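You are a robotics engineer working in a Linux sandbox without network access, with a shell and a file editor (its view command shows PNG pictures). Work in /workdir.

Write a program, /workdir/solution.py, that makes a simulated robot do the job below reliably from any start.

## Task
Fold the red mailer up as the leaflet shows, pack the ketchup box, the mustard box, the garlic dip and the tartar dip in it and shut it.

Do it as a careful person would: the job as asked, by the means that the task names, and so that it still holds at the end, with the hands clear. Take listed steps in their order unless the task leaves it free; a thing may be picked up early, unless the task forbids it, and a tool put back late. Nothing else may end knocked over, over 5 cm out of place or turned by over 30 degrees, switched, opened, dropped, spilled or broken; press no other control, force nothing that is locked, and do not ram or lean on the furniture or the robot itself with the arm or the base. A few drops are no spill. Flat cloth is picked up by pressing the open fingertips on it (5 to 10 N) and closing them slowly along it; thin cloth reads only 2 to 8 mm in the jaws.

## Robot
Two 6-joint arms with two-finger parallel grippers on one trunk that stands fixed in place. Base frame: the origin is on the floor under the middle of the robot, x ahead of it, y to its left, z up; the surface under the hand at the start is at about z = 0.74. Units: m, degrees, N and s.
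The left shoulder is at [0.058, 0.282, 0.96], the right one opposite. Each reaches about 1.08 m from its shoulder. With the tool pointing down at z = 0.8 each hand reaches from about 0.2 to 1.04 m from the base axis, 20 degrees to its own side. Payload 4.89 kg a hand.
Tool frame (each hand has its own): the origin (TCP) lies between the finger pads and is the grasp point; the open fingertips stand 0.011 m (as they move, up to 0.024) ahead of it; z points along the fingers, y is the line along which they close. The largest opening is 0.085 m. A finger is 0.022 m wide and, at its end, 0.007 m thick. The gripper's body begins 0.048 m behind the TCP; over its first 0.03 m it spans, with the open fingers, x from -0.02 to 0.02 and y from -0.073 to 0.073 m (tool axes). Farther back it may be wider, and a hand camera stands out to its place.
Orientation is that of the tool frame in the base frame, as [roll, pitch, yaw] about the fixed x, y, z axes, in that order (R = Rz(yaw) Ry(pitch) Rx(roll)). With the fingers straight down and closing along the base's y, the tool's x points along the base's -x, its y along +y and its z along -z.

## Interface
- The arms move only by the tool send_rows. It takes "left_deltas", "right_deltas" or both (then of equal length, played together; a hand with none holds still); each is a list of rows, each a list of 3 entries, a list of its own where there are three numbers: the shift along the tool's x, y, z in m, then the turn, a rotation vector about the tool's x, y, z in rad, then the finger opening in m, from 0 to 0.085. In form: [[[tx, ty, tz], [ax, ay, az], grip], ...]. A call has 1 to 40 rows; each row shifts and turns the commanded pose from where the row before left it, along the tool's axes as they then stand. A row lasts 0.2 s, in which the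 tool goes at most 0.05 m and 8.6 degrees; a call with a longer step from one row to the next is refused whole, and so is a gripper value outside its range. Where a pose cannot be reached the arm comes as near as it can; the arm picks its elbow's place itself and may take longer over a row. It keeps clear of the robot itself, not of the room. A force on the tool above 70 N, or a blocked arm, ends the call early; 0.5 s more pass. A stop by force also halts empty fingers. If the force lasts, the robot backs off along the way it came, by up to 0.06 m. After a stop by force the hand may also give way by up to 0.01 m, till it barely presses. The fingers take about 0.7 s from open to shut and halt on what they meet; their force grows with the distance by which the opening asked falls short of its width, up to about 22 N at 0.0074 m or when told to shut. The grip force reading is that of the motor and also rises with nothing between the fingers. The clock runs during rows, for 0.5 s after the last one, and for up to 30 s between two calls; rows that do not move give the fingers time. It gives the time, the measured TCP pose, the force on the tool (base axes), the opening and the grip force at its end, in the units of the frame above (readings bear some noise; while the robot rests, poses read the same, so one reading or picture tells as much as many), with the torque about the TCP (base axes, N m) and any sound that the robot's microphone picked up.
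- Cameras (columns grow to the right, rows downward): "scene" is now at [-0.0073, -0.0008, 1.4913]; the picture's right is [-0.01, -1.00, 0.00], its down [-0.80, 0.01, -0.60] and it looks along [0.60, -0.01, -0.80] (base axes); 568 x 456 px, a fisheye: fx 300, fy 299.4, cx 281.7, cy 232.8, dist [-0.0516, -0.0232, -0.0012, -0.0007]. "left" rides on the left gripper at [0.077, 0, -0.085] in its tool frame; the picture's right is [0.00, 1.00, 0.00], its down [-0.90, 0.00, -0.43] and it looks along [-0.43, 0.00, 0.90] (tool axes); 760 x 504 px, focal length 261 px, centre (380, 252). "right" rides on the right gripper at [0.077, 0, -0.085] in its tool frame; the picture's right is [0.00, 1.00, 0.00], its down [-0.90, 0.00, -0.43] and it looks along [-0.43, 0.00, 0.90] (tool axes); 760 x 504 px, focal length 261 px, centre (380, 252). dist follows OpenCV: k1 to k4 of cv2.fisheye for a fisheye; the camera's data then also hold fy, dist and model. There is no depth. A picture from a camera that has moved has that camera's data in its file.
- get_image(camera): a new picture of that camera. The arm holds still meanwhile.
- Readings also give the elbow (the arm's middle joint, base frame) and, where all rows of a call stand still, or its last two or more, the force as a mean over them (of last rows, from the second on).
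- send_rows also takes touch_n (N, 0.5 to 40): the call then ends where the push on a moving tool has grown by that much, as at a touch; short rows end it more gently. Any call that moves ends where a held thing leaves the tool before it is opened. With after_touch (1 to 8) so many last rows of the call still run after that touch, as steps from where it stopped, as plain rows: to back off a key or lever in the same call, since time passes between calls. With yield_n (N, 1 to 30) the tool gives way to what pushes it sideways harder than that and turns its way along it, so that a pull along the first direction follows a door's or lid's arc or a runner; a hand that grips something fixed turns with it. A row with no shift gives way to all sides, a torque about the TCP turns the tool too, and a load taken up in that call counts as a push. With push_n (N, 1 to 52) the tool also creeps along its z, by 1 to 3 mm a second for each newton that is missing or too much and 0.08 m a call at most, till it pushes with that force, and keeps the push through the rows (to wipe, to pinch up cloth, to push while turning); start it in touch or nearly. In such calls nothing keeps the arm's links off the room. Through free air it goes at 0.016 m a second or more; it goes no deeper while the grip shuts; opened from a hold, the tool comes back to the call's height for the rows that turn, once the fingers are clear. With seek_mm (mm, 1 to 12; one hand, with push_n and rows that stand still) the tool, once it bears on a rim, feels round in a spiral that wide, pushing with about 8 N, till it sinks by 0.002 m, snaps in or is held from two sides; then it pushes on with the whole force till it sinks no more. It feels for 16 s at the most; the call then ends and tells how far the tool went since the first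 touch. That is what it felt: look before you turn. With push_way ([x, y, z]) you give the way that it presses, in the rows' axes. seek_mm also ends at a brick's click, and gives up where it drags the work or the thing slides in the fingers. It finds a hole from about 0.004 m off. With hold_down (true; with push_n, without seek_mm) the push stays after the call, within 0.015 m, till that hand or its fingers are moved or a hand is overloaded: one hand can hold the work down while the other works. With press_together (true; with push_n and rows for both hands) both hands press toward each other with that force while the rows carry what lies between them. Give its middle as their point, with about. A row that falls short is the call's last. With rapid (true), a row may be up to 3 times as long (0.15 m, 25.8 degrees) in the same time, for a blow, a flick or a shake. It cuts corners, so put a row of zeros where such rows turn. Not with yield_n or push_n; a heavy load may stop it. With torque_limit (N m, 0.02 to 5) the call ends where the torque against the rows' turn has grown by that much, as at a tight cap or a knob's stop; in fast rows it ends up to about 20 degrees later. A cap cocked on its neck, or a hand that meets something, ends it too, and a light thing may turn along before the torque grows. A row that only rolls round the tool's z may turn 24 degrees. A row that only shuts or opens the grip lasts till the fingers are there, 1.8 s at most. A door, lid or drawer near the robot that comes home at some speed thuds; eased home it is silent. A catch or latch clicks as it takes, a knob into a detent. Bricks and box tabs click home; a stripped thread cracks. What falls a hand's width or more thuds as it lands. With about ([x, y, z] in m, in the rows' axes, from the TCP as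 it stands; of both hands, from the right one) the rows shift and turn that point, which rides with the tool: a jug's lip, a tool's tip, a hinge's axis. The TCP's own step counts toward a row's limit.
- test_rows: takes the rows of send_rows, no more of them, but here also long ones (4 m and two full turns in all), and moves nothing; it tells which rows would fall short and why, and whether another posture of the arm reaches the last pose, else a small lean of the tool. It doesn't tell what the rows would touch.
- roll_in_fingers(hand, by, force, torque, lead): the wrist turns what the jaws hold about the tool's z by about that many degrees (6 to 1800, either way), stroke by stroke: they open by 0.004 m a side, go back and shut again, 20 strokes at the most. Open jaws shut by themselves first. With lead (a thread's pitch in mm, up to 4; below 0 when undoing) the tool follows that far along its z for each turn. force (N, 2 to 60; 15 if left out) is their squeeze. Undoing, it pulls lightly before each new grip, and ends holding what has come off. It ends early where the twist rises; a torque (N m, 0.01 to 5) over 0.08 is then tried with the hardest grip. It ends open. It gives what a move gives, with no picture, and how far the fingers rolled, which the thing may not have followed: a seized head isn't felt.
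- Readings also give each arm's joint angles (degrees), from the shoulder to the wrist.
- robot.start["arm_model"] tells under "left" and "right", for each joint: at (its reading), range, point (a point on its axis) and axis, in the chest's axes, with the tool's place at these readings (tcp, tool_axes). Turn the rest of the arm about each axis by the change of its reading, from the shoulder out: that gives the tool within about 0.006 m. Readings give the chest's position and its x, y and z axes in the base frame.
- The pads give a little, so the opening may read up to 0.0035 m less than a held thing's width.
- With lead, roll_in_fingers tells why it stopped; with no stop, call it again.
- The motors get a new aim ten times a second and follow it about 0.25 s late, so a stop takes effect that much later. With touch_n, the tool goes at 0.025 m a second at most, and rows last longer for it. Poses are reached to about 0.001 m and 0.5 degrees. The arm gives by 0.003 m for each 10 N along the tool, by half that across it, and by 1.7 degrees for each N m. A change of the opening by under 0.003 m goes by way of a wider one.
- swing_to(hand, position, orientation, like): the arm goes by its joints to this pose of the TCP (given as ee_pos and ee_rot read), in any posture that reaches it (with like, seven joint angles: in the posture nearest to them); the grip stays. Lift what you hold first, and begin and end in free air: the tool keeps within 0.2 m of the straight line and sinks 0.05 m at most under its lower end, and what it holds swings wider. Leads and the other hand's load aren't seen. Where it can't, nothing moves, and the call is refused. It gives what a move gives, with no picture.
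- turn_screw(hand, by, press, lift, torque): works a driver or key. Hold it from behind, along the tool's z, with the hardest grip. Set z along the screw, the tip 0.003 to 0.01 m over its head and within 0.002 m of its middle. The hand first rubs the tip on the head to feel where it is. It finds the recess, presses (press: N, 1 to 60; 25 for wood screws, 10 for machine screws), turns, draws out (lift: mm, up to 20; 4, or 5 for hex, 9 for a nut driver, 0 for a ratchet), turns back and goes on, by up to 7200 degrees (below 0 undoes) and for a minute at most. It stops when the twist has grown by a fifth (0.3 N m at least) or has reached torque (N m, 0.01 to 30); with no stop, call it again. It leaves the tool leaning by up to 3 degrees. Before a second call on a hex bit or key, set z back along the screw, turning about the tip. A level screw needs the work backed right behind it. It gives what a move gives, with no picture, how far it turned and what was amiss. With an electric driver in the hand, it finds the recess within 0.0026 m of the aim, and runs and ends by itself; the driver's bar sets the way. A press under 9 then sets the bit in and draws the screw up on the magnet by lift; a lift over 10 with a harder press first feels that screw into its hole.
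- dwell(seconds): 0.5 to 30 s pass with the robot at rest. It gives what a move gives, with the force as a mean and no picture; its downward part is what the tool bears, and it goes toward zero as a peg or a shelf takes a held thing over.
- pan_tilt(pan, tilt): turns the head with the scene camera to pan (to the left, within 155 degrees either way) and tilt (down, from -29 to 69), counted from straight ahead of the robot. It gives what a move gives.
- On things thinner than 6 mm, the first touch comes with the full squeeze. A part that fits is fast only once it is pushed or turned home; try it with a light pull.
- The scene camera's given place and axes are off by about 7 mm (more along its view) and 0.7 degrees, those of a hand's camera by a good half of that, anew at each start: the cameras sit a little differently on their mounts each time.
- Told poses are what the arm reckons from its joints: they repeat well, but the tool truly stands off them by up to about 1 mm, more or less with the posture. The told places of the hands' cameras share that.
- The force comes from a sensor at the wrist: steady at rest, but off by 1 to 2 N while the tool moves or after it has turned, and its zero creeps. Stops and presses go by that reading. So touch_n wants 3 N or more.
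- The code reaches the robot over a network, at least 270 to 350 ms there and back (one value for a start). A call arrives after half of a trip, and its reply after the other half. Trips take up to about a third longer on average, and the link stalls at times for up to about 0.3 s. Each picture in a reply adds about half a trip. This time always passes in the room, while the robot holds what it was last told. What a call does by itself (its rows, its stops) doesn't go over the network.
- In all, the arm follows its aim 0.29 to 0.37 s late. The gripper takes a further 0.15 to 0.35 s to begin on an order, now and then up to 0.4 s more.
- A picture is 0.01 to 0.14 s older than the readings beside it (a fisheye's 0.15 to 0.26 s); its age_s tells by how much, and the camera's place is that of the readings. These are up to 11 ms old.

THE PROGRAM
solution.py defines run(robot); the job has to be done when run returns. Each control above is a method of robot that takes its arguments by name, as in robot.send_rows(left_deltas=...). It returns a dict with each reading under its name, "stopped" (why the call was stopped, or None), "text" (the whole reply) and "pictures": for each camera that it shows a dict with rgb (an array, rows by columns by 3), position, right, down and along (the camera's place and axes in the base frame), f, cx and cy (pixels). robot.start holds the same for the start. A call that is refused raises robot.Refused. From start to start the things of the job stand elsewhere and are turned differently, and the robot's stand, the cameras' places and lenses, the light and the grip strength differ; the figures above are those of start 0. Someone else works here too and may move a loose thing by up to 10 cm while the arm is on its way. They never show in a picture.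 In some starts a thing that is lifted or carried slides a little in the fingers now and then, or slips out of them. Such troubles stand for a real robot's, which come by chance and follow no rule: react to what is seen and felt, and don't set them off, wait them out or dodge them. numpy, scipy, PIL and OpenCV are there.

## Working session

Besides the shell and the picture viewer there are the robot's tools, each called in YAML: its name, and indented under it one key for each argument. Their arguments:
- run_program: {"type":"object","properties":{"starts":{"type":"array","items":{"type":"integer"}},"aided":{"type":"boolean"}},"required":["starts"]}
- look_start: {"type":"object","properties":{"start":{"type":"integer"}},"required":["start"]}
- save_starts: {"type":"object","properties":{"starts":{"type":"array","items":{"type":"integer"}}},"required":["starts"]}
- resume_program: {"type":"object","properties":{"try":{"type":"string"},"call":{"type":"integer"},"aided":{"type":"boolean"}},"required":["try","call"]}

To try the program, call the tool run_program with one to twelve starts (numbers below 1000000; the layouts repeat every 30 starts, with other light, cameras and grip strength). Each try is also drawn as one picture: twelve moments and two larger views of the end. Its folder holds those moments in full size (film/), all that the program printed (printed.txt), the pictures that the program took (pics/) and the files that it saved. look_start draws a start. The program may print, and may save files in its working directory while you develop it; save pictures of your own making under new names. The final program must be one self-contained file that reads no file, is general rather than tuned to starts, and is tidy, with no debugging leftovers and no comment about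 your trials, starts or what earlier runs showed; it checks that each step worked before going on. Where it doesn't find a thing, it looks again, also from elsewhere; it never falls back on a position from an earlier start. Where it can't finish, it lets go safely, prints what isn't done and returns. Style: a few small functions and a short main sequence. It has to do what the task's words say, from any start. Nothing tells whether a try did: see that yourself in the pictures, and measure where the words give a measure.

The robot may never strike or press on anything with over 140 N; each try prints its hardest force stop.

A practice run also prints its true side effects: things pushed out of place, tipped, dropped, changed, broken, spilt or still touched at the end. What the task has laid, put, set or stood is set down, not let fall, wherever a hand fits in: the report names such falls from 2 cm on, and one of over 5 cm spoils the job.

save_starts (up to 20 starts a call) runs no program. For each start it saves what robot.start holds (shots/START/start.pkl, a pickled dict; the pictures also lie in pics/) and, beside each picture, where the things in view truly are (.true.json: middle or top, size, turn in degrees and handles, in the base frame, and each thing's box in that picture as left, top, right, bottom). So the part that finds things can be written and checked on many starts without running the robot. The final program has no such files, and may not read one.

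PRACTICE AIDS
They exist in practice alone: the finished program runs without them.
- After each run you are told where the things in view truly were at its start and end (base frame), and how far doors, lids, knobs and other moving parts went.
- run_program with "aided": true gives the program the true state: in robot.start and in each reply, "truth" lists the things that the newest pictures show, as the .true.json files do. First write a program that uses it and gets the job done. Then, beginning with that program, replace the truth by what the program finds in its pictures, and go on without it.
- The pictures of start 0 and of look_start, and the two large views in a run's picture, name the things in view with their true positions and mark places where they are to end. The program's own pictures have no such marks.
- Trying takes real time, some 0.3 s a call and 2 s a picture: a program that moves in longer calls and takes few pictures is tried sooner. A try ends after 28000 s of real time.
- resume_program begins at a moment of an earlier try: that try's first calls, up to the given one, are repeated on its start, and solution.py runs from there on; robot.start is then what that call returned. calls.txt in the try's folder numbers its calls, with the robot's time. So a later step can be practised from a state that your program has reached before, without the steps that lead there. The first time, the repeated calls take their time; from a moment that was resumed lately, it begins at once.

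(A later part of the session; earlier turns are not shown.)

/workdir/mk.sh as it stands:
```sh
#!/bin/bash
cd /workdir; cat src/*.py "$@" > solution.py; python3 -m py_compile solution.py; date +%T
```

run_program:
  starts: [5,9]
  aided: true

```text
start 5: the program ran to its end; ended at 246 s after 151 calls; force stops 0; side effects: none; picture: runs/088_start5/film.png
truly, at the start (base frame, m): red mailer middle [0.429, 0.349, 0.741], turned -113.0 degrees; ketchup box middle [0.447, -0.158, 0.758], turned -54.0 degrees; red mailer inside top [0.433, 0.348, 0.743], turned -113.0 degrees; mustard box middle [0.372, -0.2, 0.758], turned -54.0 degrees; garlic dip middle [0.37, -0.048, 0.758], turned -144.0 degrees; tartar dip middle [0.302, -0.096, 0.758], turned -144.0 degrees; mailer leaflet middle [0.68, -0.111, 0.873], turned -95.0 degrees; red mailer left lid wing middle [0.663, 0.383, 0.741], turned to 0.0 degrees (shut 90.0, open 0.0); red mailer left back ear middle [0.574, 0.434, 0.741], turned to 0.0 degrees (shut 90.0, open 0.0); red mailer lid middle [0.614, 0.27, 0.741], turned to 0.0 degrees (shut 90.0, open 0.0); red mailer left outer wall middle [0.485, 0.481, 0.741], turned to 0.0 degrees (shut 90.0, open 0.0); red mailer left wall top middle [0.5, 0.515, 0.741], turned to 0.0 degrees (shut 90.0, open 0.0); red mailer back wall middle [0.522, 0.309, 0.741], turned to -0.0 degrees (shut 90.0, open 0.0); red mailer left inner wall middle [0.515, 0.55, 0.741], turned to 0.0 degrees (shut 90.0, open 0.0); red mailer tuck flap middle [0.702, 0.233, 0.741], turned to -0.0 degrees (shut 90.0, open 0.0); sampler tray middle [0.376, -0.129, 0.748], turned -144.0 degrees
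truly, at the end (base frame, m): red mailer middle [0.459, 0.301, 0.742], turned -92.0 degrees; ketchup box middle [0.409, -0.156, 0.758], turned -53.0 degrees; red mailer inside top [0.463, 0.301, 0.743], turned -92.0 degrees; mustard box middle [0.369, -0.203, 0.758], turned -56.0 degrees; garlic dip middle [0.347, -0.063, 0.758], turned -144.0 degrees; tartar dip middle [0.302, -0.096, 0.758], turned -144.0 degrees; sampler tray middle [0.377, -0.129, 0.748], turned -144.0 degrees; red mailer left outer wall middle [0.463, 0.444, 0.742], turned to -0.0 degrees (shut 90.0, open 0.0); red mailer left wall top middle [0.464, 0.482, 0.742], turned to 0.0 degrees (shut 90.0, open 0.0); red mailer left back ear middle [0.562, 0.433, 0.742], turned to 0.0 degrees (shut 90.0, open 0.0); red mailer left inner wall middle [0.465, 0.519, 0.742], turned to 0.0 degrees (shut 90.0, open 0.0); red mailer right inner wall middle [0.452, 0.083, 0.742], turned to -0.0 degrees (shut 90.0, open 0.0); red mailer left front ear middle [0.363, 0.439, 0.742], turned to 0.0 degrees (shut 90.0, open 0.0); red mailer right wall top middle [0.453, 0.12, 0.742], turned to 0.0 degrees (shut 90.0, open 0.0); red mailer back wall middle [0.56, 0.298, 0.742], turned to -0.0 degrees (shut 90.0, open 0.0); red mailer right front ear middle [0.355, 0.169, 0.742], turned to 0.0 degrees (shut 90.0, open 0.0)
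truly, parts that move: red mailer left lid wing turns from 90 (shut) to 0 (open) degrees: 0 at the start, 0 to 0 on the way, 0 at the end; red mailer left back ear turns from 90 (shut) to 0 (open) degrees: 0 at the start, 0 to 0 on the way, 0 at the end; red mailer lid turns from 90 (shut) to 0 (open) degrees: 0 at the start, 0 to 0 on the way, 0 at the end; red mailer left outer wall turns from 90 (shut) to 0 (open) degrees: 0 at the start, 0 to 0 on the way, -0 at the end; red mailer left wall top turns from 90 (shut) to 0 (open) degrees: 0 at the start, 0 to 0 on the way, 0 at the end; red mailer back wall turns from 90 (shut) to 0 (open) degrees: -0 at the start, -0 to -0 on the way, -0 at the end; red mailer left inner wall turns from 90 (shut) to 0 (open) degrees: 0 at the start, 0 to 0 on the way, 0 at the end; red mailer tuck flap turns from 90 (shut) to 0 (open) degrees: -0 at the start, -0 to -0 on the way, -0 at the end
picked ketchup box 50.1
picked mustard box 27.9
picked garlic dip 51.6

start 9: the program ran to its end; ended at 207 s after 124 calls; force stops 0; side effects: none; picture: runs/088_start9/film.png
truly, at the start (base frame, m): red mailer middle [0.483, 0.184, 0.741], turned -85.0 degrees; ketchup box middle [0.513, -0.283, 0.758], turned 139.0 degrees; red mailer inside top [0.487, 0.184, 0.743], turned -85.0 degrees; mustard box middle [0.576, -0.226, 0.758], turned 139.0 degrees; garlic dip middle [0.613, -0.373, 0.758], turned 49.0 degrees; tartar dip middle [0.668, -0.31, 0.758], turned 49.0 degrees; red mailer back wall middle [0.584, 0.192, 0.741], turned to -0.0 degrees (shut 90.0, open 0.0); red mailer right back ear middle [0.594, 0.058, 0.741], turned to 0.0 degrees (shut 90.0, open 0.0); red mailer right outer wall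 middle [0.495, 0.041, 0.741], turned to 0.0 degrees (shut 90.0, open 0.0); red mailer right wall top middle [0.498, 0.003, 0.741], turned to 0.0 degrees (shut 90.0, open 0.0); red mailer lid middle [0.683, 0.201, 0.741], turned to 0.0 degrees (shut 90.0, open 0.0); red mailer right lid wing middle [0.694, 0.078, 0.741], turned to 0.0 degrees (shut 90.0, open 0.0); red mailer right inner wall middle [0.501, -0.034, 0.741], turned to 0.0 degrees (shut 90.0, open 0.0); red mailer front wall middle [0.383, 0.175, 0.741], turned to 0.0 degrees (shut 90.0, open 0.0); red mailer right front ear middle [0.395, 0.041, 0.741], turned to -0.0 degrees (shut 90.0, open 0.0); red mailer left back ear middle [0.571, 0.327, 0.741], turned to 0.0 degrees (shut 90.0, open 0.0)
truly, at the end (base frame, m): red mailer middle [0.494, 0.219, 0.742], turned -90.0 degrees; ketchup box middle [0.531, -0.26, 0.758], turned 139.0 degrees; red mailer inside top [0.498, 0.219, 0.743], turned -90.0 degrees; mustard box middle [0.58, -0.221, 0.758], turned 140.0 degrees; garlic dip middle [0.632, -0.35, 0.758], turned 49.0 degrees; tartar dip middle [0.669, -0.31, 0.758], turned 49.0 degrees; sampler tray middle [0.588, -0.296, 0.748], turned 49.0 degrees; red mailer left outer wall middle [0.495, 0.362, 0.742], turned to 0.0 degrees (shut 90.0, open 0.0); red mailer left wall top middle [0.495, 0.4, 0.742], turned to -0.0 degrees (shut 90.0, open 0.0); red mailer left inner wall middle [0.495, 0.437, 0.742], turned to -0.0 degrees (shut 90.0, open 0.0); red mailer left back ear middle [0.594, 0.354, 0.742], turned to 0.0 degrees (shut 90.0, open 0.0); red mailer left front ear middle [0.395, 0.354, 0.742], turned to 0.0 degrees (shut 90.0, open 0.0); red mailer back wall middle [0.596, 0.219,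 0.742], turned to -0.0 degrees (shut 90.0, open 0.0); red mailer left lid wing middle [0.696, 0.342, 0.742], turned to 0.0 degrees (shut 90.0, open 0.0); red mailer front wall middle [0.394, 0.219, 0.742], turned to 0.0 degrees (shut 90.0, open 0.0); mailer leaflet middle [0.864, -0.172, 0.873], turned -91.0 degrees
truly, parts that move: red mailer back wall turns from 90 (shut) to 0 (open) degrees: -0 at the start, -0 to -0 on the way, -0 at the end; red mailer right back ear turns from 90 (shut) to 0 (open) degrees: 0 at the start, 0 to 0 on the way, 0 at the end; red mailer right outer wall turns from 90 (shut) to 0 (open) degrees: 0 at the start, 0 to 0 on the way, -0 at the end; red mailer right wall top turns from 90 (shut) to 0 (open) degrees: 0 at the start, 0 to 0 on the way, 0 at the end; red mailer lid turns from 90 (shut) to 0 (open) degrees: 0 at the start, 0 to 0 on the way, 0 at the end; red mailer right lid wing turns from 90 (shut) to 0 (open) degrees: 0 at the start, 0 to 0 on the way, 0 at the end; red mailer right inner wall turns from 90 (shut) to 0 (open) degrees: 0 at the start, 0 to 0 on the way, -0 at the end; red mailer front wall turns from 90 (shut) to 0 (open) degrees: 0 at the start, 0 to 0 on the way, 0 at the end
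picked ketchup box 49.9
picked mustard box 27.9
picked garlic dip 51.7
```

```bash
cd /workdir; for s in runs/088*; do echo $s; grep "found\|FAILED\| drag\|lower\|!!" $s/log.txt | cut -c1-130; done
```

```text
runs/088_start5
   found [386,-174,768,126] ag0.94 err[2.4,1.0,0.5,0.5]
#44 83s lower |r[-60,-479,31] w65 F[1,0,1] TOUCH 
#48 89s drag |r[-60,-480,39] w0 F[0,-1,0] 
#49 91s lower |r[-59,-480,30] w0 F[0,1,0] TOUCH 
#50 93s drag |r[-48,-471,40] w0 F[0,0,-1] ket=[395,-167,758,-54,0]
** #50 take FAILED something is in the way of the fingers
   found [396,-167,770,126] ag0.94 err[1.2,0.3,1.6,0.2]
#65 114s lower |r[-49,-471,25] w66 F[1,1,1] TOUCH 
#69 120s drag |r[-50,-471,41] w0 F[1,0,0] 
#70 122s lower |r[-50,-471,30] w0 F[1,1,2] TOUCH 
#71 124s drag |r[-39,-461,40] w0 F[0,0,0] ket=[406,-158,758,-54,0]
** #71 take FAILED something is in the way of the fingers
   found [409,-158,768,127] ag0.85 err[2.5,-0.4,0.5,0.7]
#84 142s lower |r[-38,-461,16] w66 F[0,0,0] 
   found [380,-195,771,126] ag0.93 err[2.5,0.9,1.5,-1.0]
#104 175s lower |r[-64,-500,30] w44 F[1,0,0] TOUCH 
#108 181s drag |r[-65,-501,41] w0 F[0,-1,0] 
#109 182s lower |r[-65,-501,31] w0 F[0,1,1] TOUCH 
#110 185s drag |r[-76,-510,41] w0 F[0,0,-1] mus=[368,-204,758,-55,0]
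** #110 take FAILED something is in the way of the fingers
   found [370,-204,768,124] ag0.94 err[1.7,0.0,-0.5,-0.5]
#125 206s lower |r[-74,-510,15] w43 F[0,0,0] 
   found [349,-64,770,91] ag0.90 err[2.0,0.5,1.0,55.3]
#147 239s lower |r[-98,-368,15] w66 F[0,0,0] 
runs/088_start9
   found [540,-251,771,139] ag0.94 err[0.2,1.2,3.2,-0.4]
#40 78s lower |r[44,-470,31] w65 F[-1,0,1] TOUCH 
#44 84s drag |r[46,-471,43] w0 F[0,0,0] 
#45 86s lower |r[45,-471,30] w0 F[0,0,0] TOUCH 
#46 88s drag |r[35,-482,39] w0 F[0,-1,-1] ket=[530,-262,758,139,0]
** #46 take FAILED something is in the way of the fingers
   found [531,-260,771,139] ag0.93 err[1.1,1.5,2.6,0.3]
#59 106s lower |r[36,-480,24] w65 F[0,0,0] TOUCH 
   found [573,-233,768,139] ag0.81 err[1.6,-0.8,-0.5,0.2]
#81 140s lower |r[77,-452,30] w43 F[0,0,1] TOUCH 
#85 146s drag |r[77,-452,39] w0 F[0,0,0] 
#86 148s lower |r[77,-452,31] w0 F[1,0,0] TOUCH 
#87 150s drag |r[87,-441,40] w0 F[0,0,0] mus=[580,-222,758,140,0]
** #87 take FAILED something is in the way of the fingers
   found [583,-219,768,136] ag0.74 err[3.0,3.1,-0.5,-3.5]
#102 170s lower |r[86,-441,15] w43 F[0,0,1] 
   found [635,-350,769,182] ag0.92 err[1.5,-0.1,-0.2,-47.0]
#120 200s lower |r[138,-568,16] w67 F[0,0,0] 
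```

```bash
cd /workdir && ./mk.sh && cp -r src src_089 && awk 'length>120' solution.py | wc -l
```

```text
08:56:41
0
```

run_program:
  starts: [102,103,104,105,106,107,108,109,110,111,112,113]
  aided: false

```text
start 102: the program ran to its end; ended at 854 s after 411 calls; force stops 0; side effects: none; picture: runs/089_start102/film.png
truly, at the start (base frame, m): red mailer middle [0.445, 0.242, 0.741], turned -85.0 degrees; ketchup box middle [0.404, -0.399, 0.758], turned 179.0 degrees; red mailer inside top [0.449, 0.243, 0.743], turned -85.0 degrees; mustard box middle [0.415, -0.315, 0.758], turned 179.0 degrees; garlic dip middle [0.539, -0.403, 0.758], turned 89.0 degrees; tartar dip middle [0.54, -0.319, 0.758], turned 89.0 degrees; red mailer right back ear middle [0.556, 0.117, 0.741], turned to 0.0 degrees (shut 90.0, open 0.0); sampler tray middle [0.469, -0.36, 0.748], turned 89.0 degrees; red mailer right outer wall middle [0.458, 0.1, 0.741], turned to 0.0 degrees (shut 90.0, open 0.0); teal t-shirt middle [0.412, -0.619, 0.784], its own corners (two of the hem, then the upper outer ends) [[0.423, -0.688, 0.741], [0.419, -0.478, 0.749], [0.473, -0.565, 0.741], [0.462, -0.604, 0.741]], the middle of its top edge [0.484, -0.549, 0.741], 14% lying open; red mailer right wall top middle [0.461, 0.062, 0.741], turned to 0.0 degrees (shut 90.0, open 0.0); red mailer right lid wing middle [0.657, 0.138, 0.741], turned to 0.0 degrees (shut 90.0, open 0.0); red mailer right inner wall middle [0.465, 0.025, 0.741], turned to 0.0 degrees (shut 90.0, open 0.0); red mailer back wall middle [0.546, 0.251, 0.741], turned to -0.0 degrees (shut 90.0, open 0.0); mailer leaflet middle [0.734, -0.22, 0.873], turned -84.0 degrees; red mailer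 lid middle [0.645, 0.26, 0.741], turned to 0.0 degrees (shut 90.0, open 0.0)
truly, at the end (base frame, m): red mailer middle [0.604, 0.23, 0.741], turned -91.0 degrees; red mailer right wall top middle [0.602, 0.124, 0.811], turned to 86.9 degrees (shut 90.0, open 0.0); red mailer left wall top middle [0.605, 0.335, 0.811], turned to 87.7 degrees (shut 90.0, open 0.0); red mailer right front ear middle [0.563, 0.125, 0.777], turned to 89.5 degrees (shut 90.0, open 0.0); red mailer left front ear middle [0.565, 0.335, 0.777], turned to 89.5 degrees (shut 90.0, open 0.0); red mailer right lid wing middle [0.61, 0.132, 0.783], turned to 89.0 degrees (shut 90.0, open 0.0); red mailer right outer wall middle [0.602, 0.121, 0.776], turned to 89.6 degrees (shut 90.0, open 0.0); red mailer left lid wing middle [0.612, 0.327, 0.783], turned to 89.1 degrees (shut 90.0, open 0.0); red mailer left outer wall middle [0.605, 0.338, 0.776], turned to 89.6 degrees (shut 90.0, open 0.0); red mailer right inner wall middle [0.602, 0.128, 0.777], turned to 92.6 degrees (shut 90.0, open 0.0); red mailer left inner wall middle [0.605, 0.331, 0.777], turned to 91.7 degrees (shut 90.0, open 0.0); red mailer lid middle [0.611, 0.23, 0.809], turned to 96.1 degrees (shut 90.0, open 0.0); red mailer tuck flap middle [0.543, 0.23, 0.778], turned to 82.6 degrees (shut 90.0, open 0.0); red mailer front wall middle [0.534, 0.23, 0.776], turned to 84.8 degrees (shut 90.0, open 0.0); red mailer back wall middle [0.673, 0.229, 0.776], turned to 84.7 degrees (shut 90.0, open 0.0); mailer leaflet middle [0.734, -0.22, 0.873], turned -84.0 degrees
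truly, parts that move: red mailer right back ear turns from 90 (shut) to 0 (open) degrees: 0 at the start, -25 to 156.5 on the way, 89.6 at the end; red mailer right outer wall turns from 90 (shut) to 0 (open) degrees: 0 at the start, -0.1 to 91.6 on the way, 89.6 at the end; red mailer right wall top turns from 90 (shut) to 0 (open) degrees: 0 at the start, -2.7 to 88.7 on the way, 86.9 at the end; red mailer right lid wing turns from 90 (shut) to 0 (open) degrees: 0 at the start, -0.3 to 91.2 on the way, 89 at the end; red mailer right inner wall turns from 90 (shut) to 0 (open) degrees: 0 at the start, 0 to 119.2 on the way, 92.6 at the end; red mailer back wall turns from 90 (shut) to 0 (open) degrees: -0 at the start, -0 to 149.1 on the way, 84.7 at the end; red mailer lid turns from 90 (shut) to 0 (open) degrees: 0 at the start, -37.2 to 96.1 on the way, 96.1 at the end; red mailer right front ear turns from 90 (shut) to 0 (open) degrees: -0 at the start, -73 to 160 on the way, 89.5 at the end
The mailer is folded, packed and shut.

start 103: the program ran to its end; ended at 820 s after 392 calls; force stops 1, the hardest at 70 N; side effects: none; picture: runs/089_start103/film.png
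truly, at the start (base frame, m): red mailer middle [0.501, 0.198, 0.741], turned 53.0 degrees; ketchup box middle [0.344, -0.303, 0.758], turned 170.0 degrees; red mailer inside top [0.498, 0.2, 0.743], turned 53.0 degrees; mustard box middle [0.369, -0.221, 0.758], turned 170.0 degrees; garlic dip middle [0.477, -0.329, 0.758], turned 80.0 degrees; tartar dip middle [0.492, -0.246, 0.758], turned 80.0 degrees; mailer leaflet middle [0.727, -0.213, 0.873], turned -104.0 degrees; teal t-shirt middle [0.411, -0.569, 0.784], its own corners (two of the hem, then the upper outer ends) [[0.423, -0.638, 0.741], [0.419, -0.428, 0.749], [0.472, -0.515, 0.741], [0.462, -0.554, 0.741]], the middle of its top edge [0.484, -0.499, 0.741], 14% lying open; red mailer front wall middle [0.581, 0.136, 0.741], turned to 0.0 degrees (shut 90.0, open 0.0); red mailer left front ear middle [0.498, 0.03, 0.741], turned to -0.0 degrees (shut 90.0, open 0.0); red mailer left outer wall middle [0.414, 0.084, 0.741], turned to 0.0 degrees (shut 90.0, open 0.0); red mailer left wall top middle [0.391, 0.054, 0.741], turned to 0.0 degrees (shut 90.0, open 0.0); sampler tray middle [0.415, -0.275, 0.748], turned 80.0 degrees; red mailer right front ear middle [0.662, 0.244, 0.741], turned to -0.0 degrees (shut 90.0, open 0.0); red mailer back wall middle [0.421, 0.259, 0.741], turned to -0.0 degrees (shut 90.0, open 0.0); red mailer right outer wall middle [0.588, 0.311, 0.741], turned to 0.0 degrees (shut 90.0, open 0.0)
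truly, at the end (base frame, m): red mailer middle [0.605, 0.225, 0.741], turned -91.0 degrees; red mailer right wall top middle [0.604, 0.12, 0.811], turned to 87.3 degrees (shut 90.0, open 0.0); red mailer left wall top middle [0.607, 0.33, 0.811], turned to 85.4 degrees (shut 90.0, open 0.0); red mailer right front ear middle [0.564, 0.12, 0.777], turned to 89.5 degrees (shut 90.0, open 0.0); red mailer left front ear middle [0.567, 0.331, 0.777], turned to 89.5 degrees (shut 90.0, open 0.0); red mailer right lid wing middle [0.611, 0.127, 0.783], turned to 89.1 degrees (shut 90.0, open 0.0); red mailer right outer wall middle [0.603, 0.116, 0.776], turned to 89.6 degrees (shut 90.0, open 0.0); red mailer left outer wall middle [0.607, 0.333, 0.776], turned to 89.6 degrees (shut 90.0, open 0.0); red mailer left lid wing middle [0.614, 0.322, 0.783], turned to 89.1 degrees (shut 90.0, open 0.0); red mailer right inner wall middle [0.604, 0.124, 0.777], turned to 92.1 degrees (shut 90.0, open 0.0); red mailer left inner wall middle [0.607, 0.326, 0.777], turned to 94.0 degrees (shut 90.0, open 0.0); red mailer lid middle [0.613, 0.225, 0.809], turned to 96.4 degrees (shut 90.0, open 0.0); red mailer tuck flap middle [0.545, 0.226, 0.777], turned to 82.3 degrees (shut 90.0, open 0.0); red mailer front wall middle [0.536, 0.226, 0.776], turned to 84.6 degrees (shut 90.0, open 0.0); red mailer back wall middle [0.675, 0.224, 0.776], turned to 84.6 degrees (shut 90.0, open 0.0); mailer leaflet middle [0.727, -0.213, 0.873], turned -104.0 degrees
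truly, parts that move: red mailer front wall turns from 90 (shut) to 0 (open) degrees: 0 at the start, 0 to 161 on the way, 84.6 at the end; red mailer left front ear turns from 90 (shut) to 0 (open) degrees: -0 at the start, -76.3 to 163.9 on the way, 89.5 at the end; red mailer left outer wall turns from 90 (shut) to 0 (open) degrees: 0 at the start, -0.1 to 91.5 on the way, 89.6 at the end; red mailer left wall top turns from 90 (shut) to 0 (open) degrees: 0 at the start, -2.6 to 87 on the way, 85.4 at the end; red mailer right front ear turns from 90 (shut) to 0 (open) degrees: -0 at the start, -73.9 to 161.3 on the way, 89.5 at the end; red mailer back wall turns from 90 (shut) to 0 (open) degrees: -0 at the start, -0 to 150.3 on the way, 84.6 at the end; red mailer right outer wall turns from 90 (shut) to 0 (open) degrees: 0 at the start, -0.1 to 90.4 on the way, 89.6 at the end; red mailer left inner wall turns from 90 (shut) to 0 (open) degrees: 0 at the start, 0 to 113.3 on the way, 94 at the end
The mailer is folded, packed and shut.

start 104: the program ran to its end; ended at 764 s after 364 calls; force stops 0; side effects: none; picture: runs/089_start104/film.png
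truly, at the start (base frame, m): red mailer middle [0.514, 0.229, 0.741], turned -112.0 degrees; ketchup box middle [0.689, -0.248, 0.758], turned -68.0 degrees; red mailer inside top [0.518, 0.228, 0.743], turned -112.0 degrees; mustard box middle [0.607, -0.271, 0.758], turned -68.0 degrees; garlic dip middle [0.641, -0.122, 0.758], turned -158.0 degrees; tartar dip middle [0.563, -0.154, 0.758], turned -158.0 degrees; red mailer back wall middle [0.608, 0.192, 0.741], turned to -0.0 degrees (shut 90.0, open 0.0); red mailer left back ear middle [0.657, 0.318, 0.741], turned to 0.0 degrees (shut 90.0, open 0.0); red mailer left outer wall middle [0.568, 0.362, 0.741], turned to 0.0 degrees (shut 90.0, open 0.0); red mailer lid middle [0.7, 0.155, 0.741], turned to 0.0 degrees (shut 90.0, open 0.0); red mailer right back ear middle [0.557, 0.067, 0.741], turned to 0.0 degrees (shut 90.0, open 0.0); red mailer front wall middle [0.421, 0.267, 0.741], turned to 0.0 degrees (shut 90.0, open 0.0); sampler tray middle [0.628, -0.203, 0.748], turned -158.0 degrees; red mailer right outer wall middle [0.461, 0.097, 0.741], turned to 0.0 degrees (shut 90.0, open 0.0); red mailer left wall top middle [0.582, 0.397, 0.741], turned to 0.0 degrees (shut 90.0, open 0.0); red mailer left lid wing middle [0.747, 0.269, 0.741], turned to 0.0 degrees (shut 90.0, open 0.0)
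truly, at the end (base frame, m): red mailer middle [0.608, 0.238, 0.741], turned -92.0 degrees; red mailer left wall top middle [0.611, 0.343, 0.811], turned to 85.1 degrees (shut 90.0, open 0.0); red mailer right wall top middle [0.604, 0.133, 0.811], turned to 87.8 degrees (shut 90.0, open 0.0); red mailer left front ear middle [0.572, 0.344, 0.777], turned to 89.6 degrees (shut 90.0, open 0.0); red mailer right front ear middle [0.566, 0.134, 0.777], turned to 89.6 degrees (shut 90.0, open 0.0); red mailer left lid wing middle [0.618, 0.335, 0.783], turned to 89.1 degrees (shut 90.0, open 0.0); red mailer left outer wall middle [0.611, 0.346, 0.776], turned to 89.6 degrees (shut 90.0, open 0.0); red mailer right lid wing middle [0.612, 0.14, 0.783], turned to 89.1 degrees (shut 90.0, open 0.0); red mailer right outer wall middle [0.604, 0.129, 0.776], turned to 89.6 degrees (shut 90.0, open 0.0); red mailer left inner wall middle [0.61, 0.339, 0.777], turned to 94.3 degrees (shut 90.0, open 0.0); red mailer right inner wall middle [0.605, 0.136, 0.777], turned to 91.6 degrees (shut 90.0, open 0.0); red mailer lid middle [0.615, 0.238, 0.809], turned to 96.2 degrees (shut 90.0, open 0.0); red mailer tuck flap middle [0.547, 0.24, 0.777], turned to 82.6 degrees (shut 90.0, open 0.0); red mailer front wall middle [0.539, 0.24, 0.776], turned to 86.2 degrees (shut 90.0, open 0.0); red mailer back wall middle [0.677, 0.236, 0.776], turned to 84.8 degrees (shut 90.0, open 0.0); sampler tray middle [0.628, -0.203, 0.748], turned -158.0 degrees
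truly, parts that move: red mailer back wall turns from 90 (shut) to 0 (open) degrees: -0 at the start, -0 to 148.6 on the way, 84.8 at the end; red mailer left back ear turns from 90 (shut) to 0 (open) degrees: 0 at the start, -29.2 to 161.5 on the way, 89.6 at the end; red mailer left outer wall turns from 90 (shut) to 0 (open) degrees: 0 at the start, -0.1 to 90.3 on the way, 89.6 at the end; red mailer lid turns from 90 (shut) to 0 (open) degrees: 0 at the start, -36.9 to 96.2 on the way, 96.2 at the end; red mailer right back ear turns from 90 (shut) to 0 (open) degrees: 0 at the start, -19.9 to 156.1 on the way, 89.5 at the end; red mailer front wall turns from 90 (shut) to 0 (open) degrees: 0 at the start, 0 to 161.1 on the way, 86.2 at the end; red mailer right outer wall turns from 90 (shut) to 0 (open) degrees: 0 at the start, -0.1 to 91.2 on the way, 89.6 at the end; red mailer left wall top turns from 90 (shut) to 0 (open) degrees: 0 at the start, -2.7 to 86.7 on the way, 85.1 at the end
The mailer is folded, packed and shut.

start 105: the program ran to its end; ended at 806 s after 385 calls; force stops 1, the hardest at 70 N; side effects: none; picture: runs/089_start105/film.png
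truly, at the start (base frame, m): red mailer middle [0.524, 0.151, 0.741], turned -122.0 degrees; ketchup box middle [0.496, -0.338, 0.758], turned -141.0 degrees; red mailer inside top [0.527, 0.149, 0.743], turned -122.0 degrees; mustard box middle [0.451, -0.265, 0.758], turned -141.0 degrees; garlic dip middle [0.603, -0.255, 0.758], turned 129.0 degrees; tartar dip middle [0.551, -0.19, 0.758], turned 129.0 degrees; sampler tray middle [0.522, -0.266, 0.748], turned 129.0 degrees; red mailer back wall middle [0.61, 0.098, 0.741], turned to -0.0 degrees (shut 90.0, open 0.0); teal t-shirt middle [0.561, -0.619, 0.784], its own corners (two of the hem, then the upper outer ends) [[0.573, -0.688, 0.741], [0.569, -0.478, 0.749], [0.622, -0.565, 0.741], [0.612, -0.604, 0.741]], the middle of its top edge [0.634, -0.549, 0.741], 14% lying open; red mailer right back ear middle [0.537, -0.016, 0.741], turned to 0.0 degrees (shut 90.0, open 0.0); red mailer right outer wall middle [0.448, 0.03, 0.741], turned to 0.0 degrees (shut 90.0, open 0.0); red mailer front wall middle [0.438, 0.205, 0.741], turned to 0.0 degrees (shut 90.0, open 0.0); red mailer lid middle [0.694, 0.045, 0.741], turned to 0.0 degrees (shut 90.0, open 0.0); red mailer right wall top middle [0.428, -0.002, 0.741], turned to 0.0 degrees (shut 90.0, open 0.0); red mailer left back ear middle [0.68, 0.213, 0.741], turned to 0.0 degrees (shut 90.0, open 0.0); red mailer left outer wall middle [0.599, 0.273, 0.741], turned to 0.0 degrees (shut 90.0, open 0.0)
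truly, at the end (base frame, m): red mailer middle [0.61, 0.217, 0.741], turned -91.0 degrees; red mailer left wall top middle [0.612, 0.323, 0.811], turned to 86.2 degrees (shut 90.0, open 0.0); red mailer right wall top middle [0.608, 0.112, 0.811], turned to 85.2 degrees (shut 90.0, open 0.0); red mailer left front ear middle [0.573, 0.323, 0.777], turned to 89.5 degrees (shut 90.0, open 0.0); red mailer right front ear middle [0.568, 0.113, 0.777], turned to 89.5 degrees (shut 90.0, open 0.0); red mailer left lid wing middle [0.62, 0.315, 0.784], turned to 89.1 degrees (shut 90.0, open 0.0); red mailer left outer wall middle [0.613, 0.326, 0.776], turned to 89.6 degrees (shut 90.0, open 0.0); red mailer right lid wing middle [0.615, 0.12, 0.784], turned to 89.1 degrees (shut 90.0, open 0.0); red mailer right outer wall middle [0.608, 0.109, 0.776], turned to 89.6 degrees (shut 90.0, open 0.0); red mailer left inner wall middle [0.612, 0.319, 0.777], turned to 93.2 degrees (shut 90.0, open 0.0); red mailer right inner wall middle [0.608, 0.116, 0.777], turned to 94.2 degrees (shut 90.0, open 0.0); red mailer lid middle [0.618, 0.217, 0.81], turned to 95.9 degrees (shut 90.0, open 0.0); red mailer tuck flap middle [0.55, 0.219, 0.778], turned to 82.7 degrees (shut 90.0, open 0.0); red mailer front wall middle [0.541, 0.219, 0.776], turned to 84.9 degrees (shut 90.0, open 0.0); red mailer back wall middle [0.68, 0.216, 0.776], turned to 84.5 degrees (shut 90.0, open 0.0); sampler tray middle [0.522, -0.266, 0.748], turned 128.0 degrees
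truly, parts that move: red mailer back wall turns from 90 (shut) to 0 (open) degrees: -0 at the start, -0 to 149 on the way, 84.5 at the end; red mailer right back ear turns from 90 (shut) to 0 (open) degrees: 0 at the start, -30.8 to 152.3 on the way, 89.6 at the end; red mailer right outer wall turns from 90 (shut) to 0 (open) degrees: 0 at the start, -0.1 to 91.7 on the way, 89.6 at the end; red mailer front wall turns from 90 (shut) to 0 (open) degrees: 0 at the start, 0 to 160.8 on the way, 84.9 at the end; red mailer lid turns from 90 (shut) to 0 (open) degrees: 0 at the start, -37.1 to 95.9 on the way, 95.9 at the end; red mailer right wall top turns from 90 (shut) to 0 (open) degrees: 0 at the start, -2.4 to 86.6 on the way, 85.2 at the end; red mailer left back ear turns from 90 (shut) to 0 (open) degrees: 0 at the start, -30.8 to 159.9 on the way, 89.6 at the end; red mailer left outer wall turns from 90 (shut) to 0 (open) degrees: 0 at the start, 0 to 90 on the way, 89.6 at the end
The mailer is folded, packed and shut.

start 106: the program ran to its end; ended at 788 s after 369 calls; force stops 0; side effects: none; picture: runs/089_start106/film.png
truly, at the start (base frame, m): red mailer middle [0.494, 0.18, 0.741], turned -63.0 degrees; ketchup box middle [0.544, -0.246, 0.758], turned 0.0 degrees; red mailer inside top [0.498, 0.181, 0.743], turned -63.0 degrees; mustard box middle [0.533, -0.331, 0.758], turned 0.0 degrees; garlic dip middle [0.409, -0.243, 0.758], turned -90.0 degrees; tartar dip middle [0.408, -0.327, 0.758], turned -90.0 degrees; red mailer right outer wall middle [0.559, 0.052, 0.741], turned to 0.0 degrees (shut 90.0, open 0.0); red mailer right wall top middle [0.576, 0.018, 0.741], turned to 0.0 degrees (shut 90.0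, open 0.0); red mailer right back ear middle [0.644, 0.104, 0.741], turned to 0.0 degrees (shut 90.0, open 0.0); mailer leaflet middle [0.822, -0.203, 0.873], turned -77.0 degrees; red mailer right inner wall middle [0.593, -0.015, 0.741], turned to 0.0 degrees (shut 90.0, open 0.0); red mailer right front ear middle [0.466, 0.014, 0.741], turned to -0.0 degrees (shut 90.0, open 0.0); red mailer back wall middle [0.585, 0.225, 0.741], turned to -0.0 degrees (shut 90.0, open 0.0); red mailer front wall middle [0.404, 0.134, 0.741], turned to 0.0 degrees (shut 90.0, open 0.0); teal t-shirt middle [0.562, -0.569, 0.784], its own corners (two of the hem, then the upper outer ends) [[0.573, -0.638, 0.741], [0.569, -0.428, 0.749], [0.623, -0.515, 0.741], [0.612, -0.554, 0.741]], the middle of its top edge [0.634, -0.499, 0.741], 14% lying open; red mailer right lid wing middle [0.73, 0.16, 0.741], turned to 0.0 degrees (shut 90.0, open 0.0)
truly, at the end (base frame, m): red mailer middle [0.606, 0.211, 0.741], turned -92.0 degrees; red mailer right wall top middle [0.603, 0.106, 0.811], turned to 88.2 degrees (shut 90.0, open 0.0); red mailer left wall top middle [0.609, 0.316, 0.811], turned to 86.8 degrees (shut 90.0, open 0.0); red mailer right front ear middle [0.564, 0.107, 0.777], turned to 89.5 degrees (shut 90.0, open 0.0); red mailer left front ear middle [0.57, 0.317, 0.777], turned to 89.5 degrees (shut 90.0, open 0.0); red mailer right lid wing middle [0.61, 0.113, 0.784], turned to 89.1 degrees (shut 90.0, open 0.0); red mailer right outer wall middle [0.603, 0.103, 0.776], turned to 89.6 degrees (shut 90.0, open 0.0); red mailer left lid wing middle [0.616, 0.308, 0.784], turned to 89.1 degrees (shut 90.0, open 0.0); red mailer left outer wall middle [0.609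, 0.32, 0.776], turned to 89.6 degrees (shut 90.0, open 0.0); red mailer right inner wall middle [0.603, 0.11, 0.777], turned to 91.2 degrees (shut 90.0, open 0.0); red mailer left inner wall middle [0.609, 0.312, 0.777], turned to 92.6 degrees (shut 90.0, open 0.0); red mailer lid middle [0.614, 0.211, 0.81], turned to 95.8 degrees (shut 90.0, open 0.0); red mailer tuck flap middle [0.546, 0.213, 0.778], turned to 82.9 degrees (shut 90.0, open 0.0); red mailer front wall middle [0.537, 0.213, 0.776], turned to 85.7 degrees (shut 90.0, open 0.0); red mailer back wall middle [0.676, 0.209, 0.776], turned to 84.7 degrees (shut 90.0, open 0.0); sampler tray middle [0.479, -0.285, 0.748], turned -90.0 degrees
truly, parts that move: red mailer right outer wall turns from 90 (shut) to 0 (open) degrees: 0 at the start, -0.1 to 90.4 on the way, 89.6 at the end; red mailer right wall top turns from 90 (shut) to 0 (open) degrees: 0 at the start, -2.9 to 89.7 on the way, 88.2 at the end; red mailer right back ear turns from 90 (shut) to 0 (open) degrees: 0 at the start, -24.2 to 155.2 on the way, 89.5 at the end; red mailer right inner wall turns from 90 (shut) to 0 (open) degrees: 0 at the start, 0 to 109.7 on the way, 91.2 at the end; red mailer right front ear turns from 90 (shut) to 0 (open) degrees: -0 at the start, -73.8 to 162.3 on the way, 89.5 at the end; red mailer back wall turns from 90 (shut) to 0 (open) degrees: -0 at the start, -0 to 149.1 on the way, 84.7 at the end; red mailer front wall turns from 90 (shut) to 0 (open) degrees: 0 at the start, 0 to 161.2 on the way, 85.7 at the end; red mailer right lid wing turns from 90 (shut) to 0 (open) degrees: 0 at the start, -0.3 to 91.3 on the way, 89.1 at the end
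The mailer is folded, packed and shut.

start 107: the program ran to its end; ended at 788 s after 389 calls; force stops 0; side effects: none; picture: runs/089_start107/film.png
truly, at the start (base frame, m): red mailer middle [0.44, 0.235, 0.741], turned -104.0 degrees; ketchup box middle [0.348, -0.18, 0.758], turned 116.0 degrees; red mailer inside top [0.444, 0.234, 0.743], turned -104.0 degrees; mustard box middle [0.429, -0.153, 0.758], turned 116.0 degrees; garlic dip middle [0.404, -0.303, 0.758], turned 26.0 degrees; tartar dip middle [0.48, -0.267, 0.758], turned 26.0 degrees; mailer leaflet middle [0.771, -0.254, 0.873], turned -94.0 degrees; red mailer back wall middle [0.539, 0.211, 0.741], turned to -0.0 degrees (shut 90.0, open 0.0); red mailer right back ear middle [0.506, 0.081, 0.741], turned to 0.0 degrees (shut 90.0, open 0.0); red mailer lid middle [0.635, 0.188, 0.741], turned to 0.0 degrees (shut 90.0, open 0.0); red mailer right lid wing middle [0.607, 0.068, 0.741], turned to 0.0 degrees (shut 90.0, open 0.0); red mailer right outer wall middle [0.407, 0.096, 0.741], turned to 0.0 degrees (shut 90.0, open 0.0); red mailer right wall top middle [0.398, 0.059, 0.741], turned to 0.0 degrees (shut 90.0, open 0.0); red mailer tuck flap middle [0.728, 0.166, 0.741], turned to -0.0 degrees (shut 90.0, open 0.0); red mailer right inner wall middle [0.389, 0.023, 0.741], turned to 0.0 degrees (shut 90.0, open 0.0); red mailer left back ear middle [0.569, 0.343, 0.741], turned to 0.0 degrees (shut 90.0, open 0.0)
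truly, at the end (base frame, m): red mailer middle [0.614, 0.224, 0.741], turned -92.0 degrees; red mailer left wall top middle [0.618, 0.329, 0.811], turned to 87.1 degrees (shut 90.0, open 0.0); red mailer right wall top middle [0.61, 0.119, 0.811], turned to 87.8 degrees (shut 90.0, open 0.0); red mailer left front ear middle [0.579, 0.331, 0.777], turned to 89.5 degrees (shut 90.0, open 0.0); red mailer right front ear middle [0.57, 0.121, 0.777], turned to 89.5 degrees (shut 90.0, open 0.0); red mailer left lid wing middle [0.625, 0.321, 0.784], turned to 89.1 degrees (shut 90.0, open 0.0); red mailer left outer wall middle [0.619, 0.333, 0.776], turned to 89.6 degrees (shut 90.0, open 0.0); red mailer right lid wing middle [0.617, 0.126, 0.784], turned to 89.1 degrees (shut 90.0, open 0.0); red mailer right outer wall middle [0.609, 0.116, 0.776], turned to 89.6 degrees (shut 90.0, open 0.0); red mailer left inner wall middle [0.618, 0.325, 0.777], turned to 92.3 degrees (shut 90.0, open 0.0); red mailer right inner wall middle [0.61, 0.123, 0.777], turned to 91.6 degrees (shut 90.0, open 0.0); red mailer lid middle [0.622, 0.224, 0.81], turned to 95.9 degrees (shut 90.0, open 0.0); red mailer tuck flap middle [0.554, 0.227, 0.778], turned to 82.8 degrees (shut 90.0, open 0.0); red mailer front wall middle [0.545, 0.227, 0.776], turned to 85.3 degrees (shut 90.0, open 0.0); red mailer back wall middle [0.684, 0.221, 0.776], turned to 84.7 degrees (shut 90.0, open 0.0); sampler tray middle [0.412, -0.222, 0.748], turned 26.0 degrees
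truly, parts that move: red mailer back wall turns from 90 (shut) to 0 (open) degrees: -0 at the start, -0 to 149.1 on the way, 84.7 at the end; red mailer right back ear turns from 90 (shut) to 0 (open) degrees: 0 at the start, -30.6 to 155.6 on the way, 89.6 at the end; red mailer lid turns from 90 (shut) to 0 (open) degrees: 0 at the start, -37.6 to 95.9 on the way, 95.9 at the end; red mailer right lid wing turns from 90 (shut) to 0 (open) degrees: 0 at the start, 0 to 93.3 on the way, 89.1 at the end; red mailer right outer wall turns from 90 (shut) to 0 (open) degrees: 0 at the start, -0.1 to 90.4 on the way, 89.6 at the end; red mailer right wall top turns from 90 (shut) to 0 (open) degrees: 0 at the start, -2.3 to 89.1 on the way, 87.8 at the end; red mailer tuck flap turns from 90 (shut) to 0 (open) degrees: -0 at the start, -0 to 97.9 on the way, 82.8 at the end; red mailer right inner wall turns from 90 (shut) to 0 (open) degrees: 0 at the start, 0 to 110.8 on the way, 91.6 at the end
The mailer is folded, packed and shut.

start 108: the program ran to its end; ended at 783 s after 369 calls; force stops 0; side effects: none; picture: runs/089_start108/film.png
truly, at the start (base frame, m): red mailer middle [0.482, 0.154, 0.741], turned -96.0 degrees; ketchup box middle [0.666, -0.324, 0.758], turned -77.0 degrees; red mailer inside top [0.486, 0.153, 0.743], turned -96.0 degrees; mustard box middle [0.581, -0.332, 0.758], turned -77.0 degrees; garlic dip middle [0.639, -0.191, 0.758], turned -167.0 degrees; tartar dip middle [0.557, -0.21, 0.758], turned -167.0 degrees; red mailer back wall middle [0.583, 0.142, 0.741], turned to -0.0 degrees (shut 90.0, open 0.0); red mailer lid middle [0.681, 0.131, 0.741], turned to 0.0 degrees (shut 90.0, open 0.0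); red mailer left back ear middle [0.597, 0.277, 0.741], turned to 0.0 degrees (shut 90.0, open 0.0); red mailer right back ear middle [0.566, 0.008, 0.741], turned to 0.0 degrees (shut 90.0, open 0.0); red mailer left lid wing middle [0.696, 0.253, 0.741], turned to 0.0 degrees (shut 90.0, open 0.0); red mailer right lid wing middle [0.669, 0.009, 0.741], turned to 0.0 degrees (shut 90.0, open 0.0); red mailer left outer wall middle [0.498, 0.296, 0.741], turned to 0.0 degrees (shut 90.0, open 0.0); red mailer right outer wall middle [0.466, 0.012, 0.741], turned to 0.0 degrees (shut 90.0, open 0.0); sampler tray middle [0.613, -0.269, 0.748], turned -167.0 degrees; red mailer front wall middle [0.382, 0.165, 0.741], turned to 0.0 degrees (shut 90.0, open 0.0)
truly, at the end (base frame, m): red mailer middle [0.61, 0.213, 0.741], turned -92.0 degrees; red mailer right wall top middle [0.607, 0.108, 0.811], turned to 86.1 degrees (shut 90.0, open 0.0); red mailer left wall top middle [0.614, 0.318, 0.811], turned to 85.7 degrees (shut 90.0, open 0.0); red mailer right front ear middle [0.568, 0.109, 0.777], turned to 89.6 degrees (shut 90.0, open 0.0); red mailer left front ear middle [0.575, 0.32, 0.777], turned to 89.6 degrees (shut 90.0, open 0.0); red mailer right lid wing middle [0.614, 0.116, 0.783], turned to 89.1 degrees (shut 90.0, open 0.0); red mailer right outer wall middle [0.607, 0.105, 0.776], turned to 89.6 degrees (shut 90.0, open 0.0); red mailer left lid wing middle [0.621, 0.31, 0.784], turned to 89.1 degrees (shut 90.0, open 0.0); red mailer right inner wall middle [0.607, 0.112, 0.777], turned to 93.3 degrees (shut 90.0, open 0.0); red mailer left outer wall middle [0.614, 0.322, 0.776], turned to 89.6 degrees (shut 90.0, open 0.0); red mailer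 left inner wall middle [0.614, 0.315, 0.777], turned to 93.7 degrees (shut 90.0, open 0.0); red mailer lid middle [0.618, 0.213, 0.81], turned to 96.0 degrees (shut 90.0, open 0.0); red mailer tuck flap middle [0.55, 0.215, 0.778], turned to 82.8 degrees (shut 90.0, open 0.0); red mailer front wall middle [0.542, 0.216, 0.776], turned to 86.1 degrees (shut 90.0, open 0.0); red mailer back wall middle [0.68, 0.211, 0.776], turned to 84.6 degrees (shut 90.0, open 0.0); sampler tray middle [0.613, -0.269, 0.748], turned -167.0 degrees
truly, parts that move: red mailer back wall turns from 90 (shut) to 0 (open) degrees: -0 at the start, -0 to 150 on the way, 84.6 at the end; red mailer lid turns from 90 (shut) to 0 (open) degrees: 0 at the start, -37.5 to 96 on the way, 96 at the end; red mailer left back ear turns from 90 (shut) to 0 (open) degrees: 0 at the start, -34.5 to 158.7 on the way, 89.6 at the end; red mailer right back ear turns from 90 (shut) to 0 (open) degrees: 0 at the start, -28.1 to 155.5 on the way, 89.6 at the end; red mailer left lid wing turns from 90 (shut) to 0 (open) degrees: 0 at the start, -0.2 to 91.6 on the way, 89.1 at the end; red mailer right lid wing turns from 90 (shut) to 0 (open) degrees: 0 at the start, 0 to 91.6 on the way, 89.1 at the end; red mailer left outer wall turns from 90 (shut) to 0 (open) degrees: 0 at the start, 0 to 90.2 on the way, 89.6 at the end; red mailer right outer wall turns from 90 (shut) to 0 (open) degrees: 0 at the start, -0.1 to 91.2 on the way, 89.6 at the end
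The mailer is folded, packed and shut.

start 109: the program ran to its end; ended at 787 s after 363 calls; force stops 0; side effects: none; picture: runs/089_start109/film.png
truly, at the start (base frame, m): red mailer middle [0.467, 0.237, 0.741], turned -106.0 degrees; ketchup box middle [0.462, -0.159, 0.758], turned 166.0 degrees; red mailer inside top [0.471, 0.236, 0.743], turned -106.0 degrees; mustard box middle [0.492, -0.079, 0.758], turned 166.0 degrees; garlic dip middle [0.592, -0.193, 0.758], turned 76.0 degrees; tartar dip middle [0.612, -0.111, 0.758], turned 76.0 degrees; mailer leaflet middle [0.818, -0.167, 0.873], turned -87.0 degrees; sampler tray middle [0.534, -0.135, 0.748], turned 76.0 degrees; red mailer left back ear middle [0.6, 0.34, 0.741], turned to 0.0 degrees (shut 90.0, open 0.0); red mailer left lid wing middle [0.695, 0.3, 0.741], turned to 0.0 degrees (shut 90.0, open 0.0); red mailer left wall top middle [0.517, 0.411, 0.741], turned to 0.0 degrees (shut 90.0, open 0.0); red mailer left outer wall middle [0.507, 0.375, 0.741], turned to 0.0 degrees (shut 90.0, open 0.0); red mailer left inner wall middle [0.527, 0.447, 0.741], turned to 0.0 degrees (shut 90.0, open 0.0); red mailer back wall middle [0.564, 0.209, 0.741], turned to -0.0 degrees (shut 90.0, open 0.0); red mailer lid middle [0.66, 0.182, 0.741], turned to 0.0 degrees (shut 90.0, open 0.0); red mailer right lid wing middle [0.627, 0.063, 0.741], turned to 0.0 degrees (shut 90.0, open 0.0)
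truly, at the end (base frame, m): red mailer middle [0.61, 0.31, 0.741], turned -92.0 degrees; red mailer left wall top middle [0.613, 0.415, 0.811], turned to 87.6 degrees (shut 90.0, open 0.0); red mailer right wall top middle [0.606, 0.205, 0.811], turned to 87.8 degrees (shut 90.0, open 0.0); red mailer left front ear middle [0.574, 0.416, 0.777], turned to 89.5 degrees (shut 90.0, open 0.0); red mailer right front ear middle [0.567, 0.206, 0.777], turned to 89.5 degrees (shut 90.0, open 0.0); red mailer left outer wall middle [0.613, 0.419, 0.776], turned to 89.6 degrees (shut 90.0, open 0.0); red mailer left lid wing middle [0.62, 0.407, 0.783], turned to 89.1 degrees (shut 90.0, open 0.0); red mailer right outer wall middle [0.606, 0.202, 0.776], turned to 89.6 degrees (shut 90.0, open 0.0); red mailer right lid wing middle [0.614, 0.212, 0.783], turned to 89.1 degrees (shut 90.0, open 0.0); red mailer left inner wall middle [0.613, 0.411, 0.777], turned to 91.8 degrees (shut 90.0, open 0.0); red mailer right inner wall middle [0.606, 0.209, 0.777], turned to 91.6 degrees (shut 90.0, open 0.0); red mailer lid middle [0.618, 0.31, 0.809], turned to 96.6 degrees (shut 90.0, open 0.0); red mailer tuck flap middle [0.549, 0.312, 0.776], turned to 82.1 degrees (shut 90.0, open 0.0); red mailer front wall middle [0.54, 0.312, 0.776], turned to 84.7 degrees (shut 90.0, open 0.0); red mailer back wall middle [0.679, 0.308, 0.776], turned to 84.7 degrees (shut 90.0, open 0.0); sampler tray middle [0.534, -0.137, 0.748], turned 77.0 degrees
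truly, parts that move: red mailer left back ear turns from 90 (shut) to 0 (open) degrees: 0 at the start, -32.6 to 162.2 on the way, 89.6 at the end; red mailer left lid wing turns from 90 (shut) to 0 (open) degrees: 0 at the start, 0 to 91.1 on the way, 89.1 at the end; red mailer left wall top turns from 90 (shut) to 0 (open) degrees: 0 at the start, -2.7 to 94.2 on the way, 87.6 at the end; red mailer left outer wall turns from 90 (shut) to 0 (open) degrees: 0 at the start, -0.1 to 90 on the way, 89.6 at the end; red mailer left inner wall turns from 90 (shut) to 0 (open) degrees: 0 at the start, 0 to 110.2 on the way, 91.8 at the end; red mailer back wall turns from 90 (shut) to 0 (open) degrees: -0 at the start, -0 to 149.5 on the way, 84.7 at the end; red mailer lid turns from 90 (shut) to 0 (open) degrees: 0 at the start, -37.9 to 96.6 on the way, 96.6 at the end; red mailer right lid wing turns from 90 (shut) to 0 (open) degrees: 0 at the start, -0.1 to 93 on the way, 89.1 at the end
The mailer is folded, packed and shut.

start 110: the program ran to its end; ended at 787 s after 371 calls; force stops 0; side effects: none; picture: runs/089_start110/film.png
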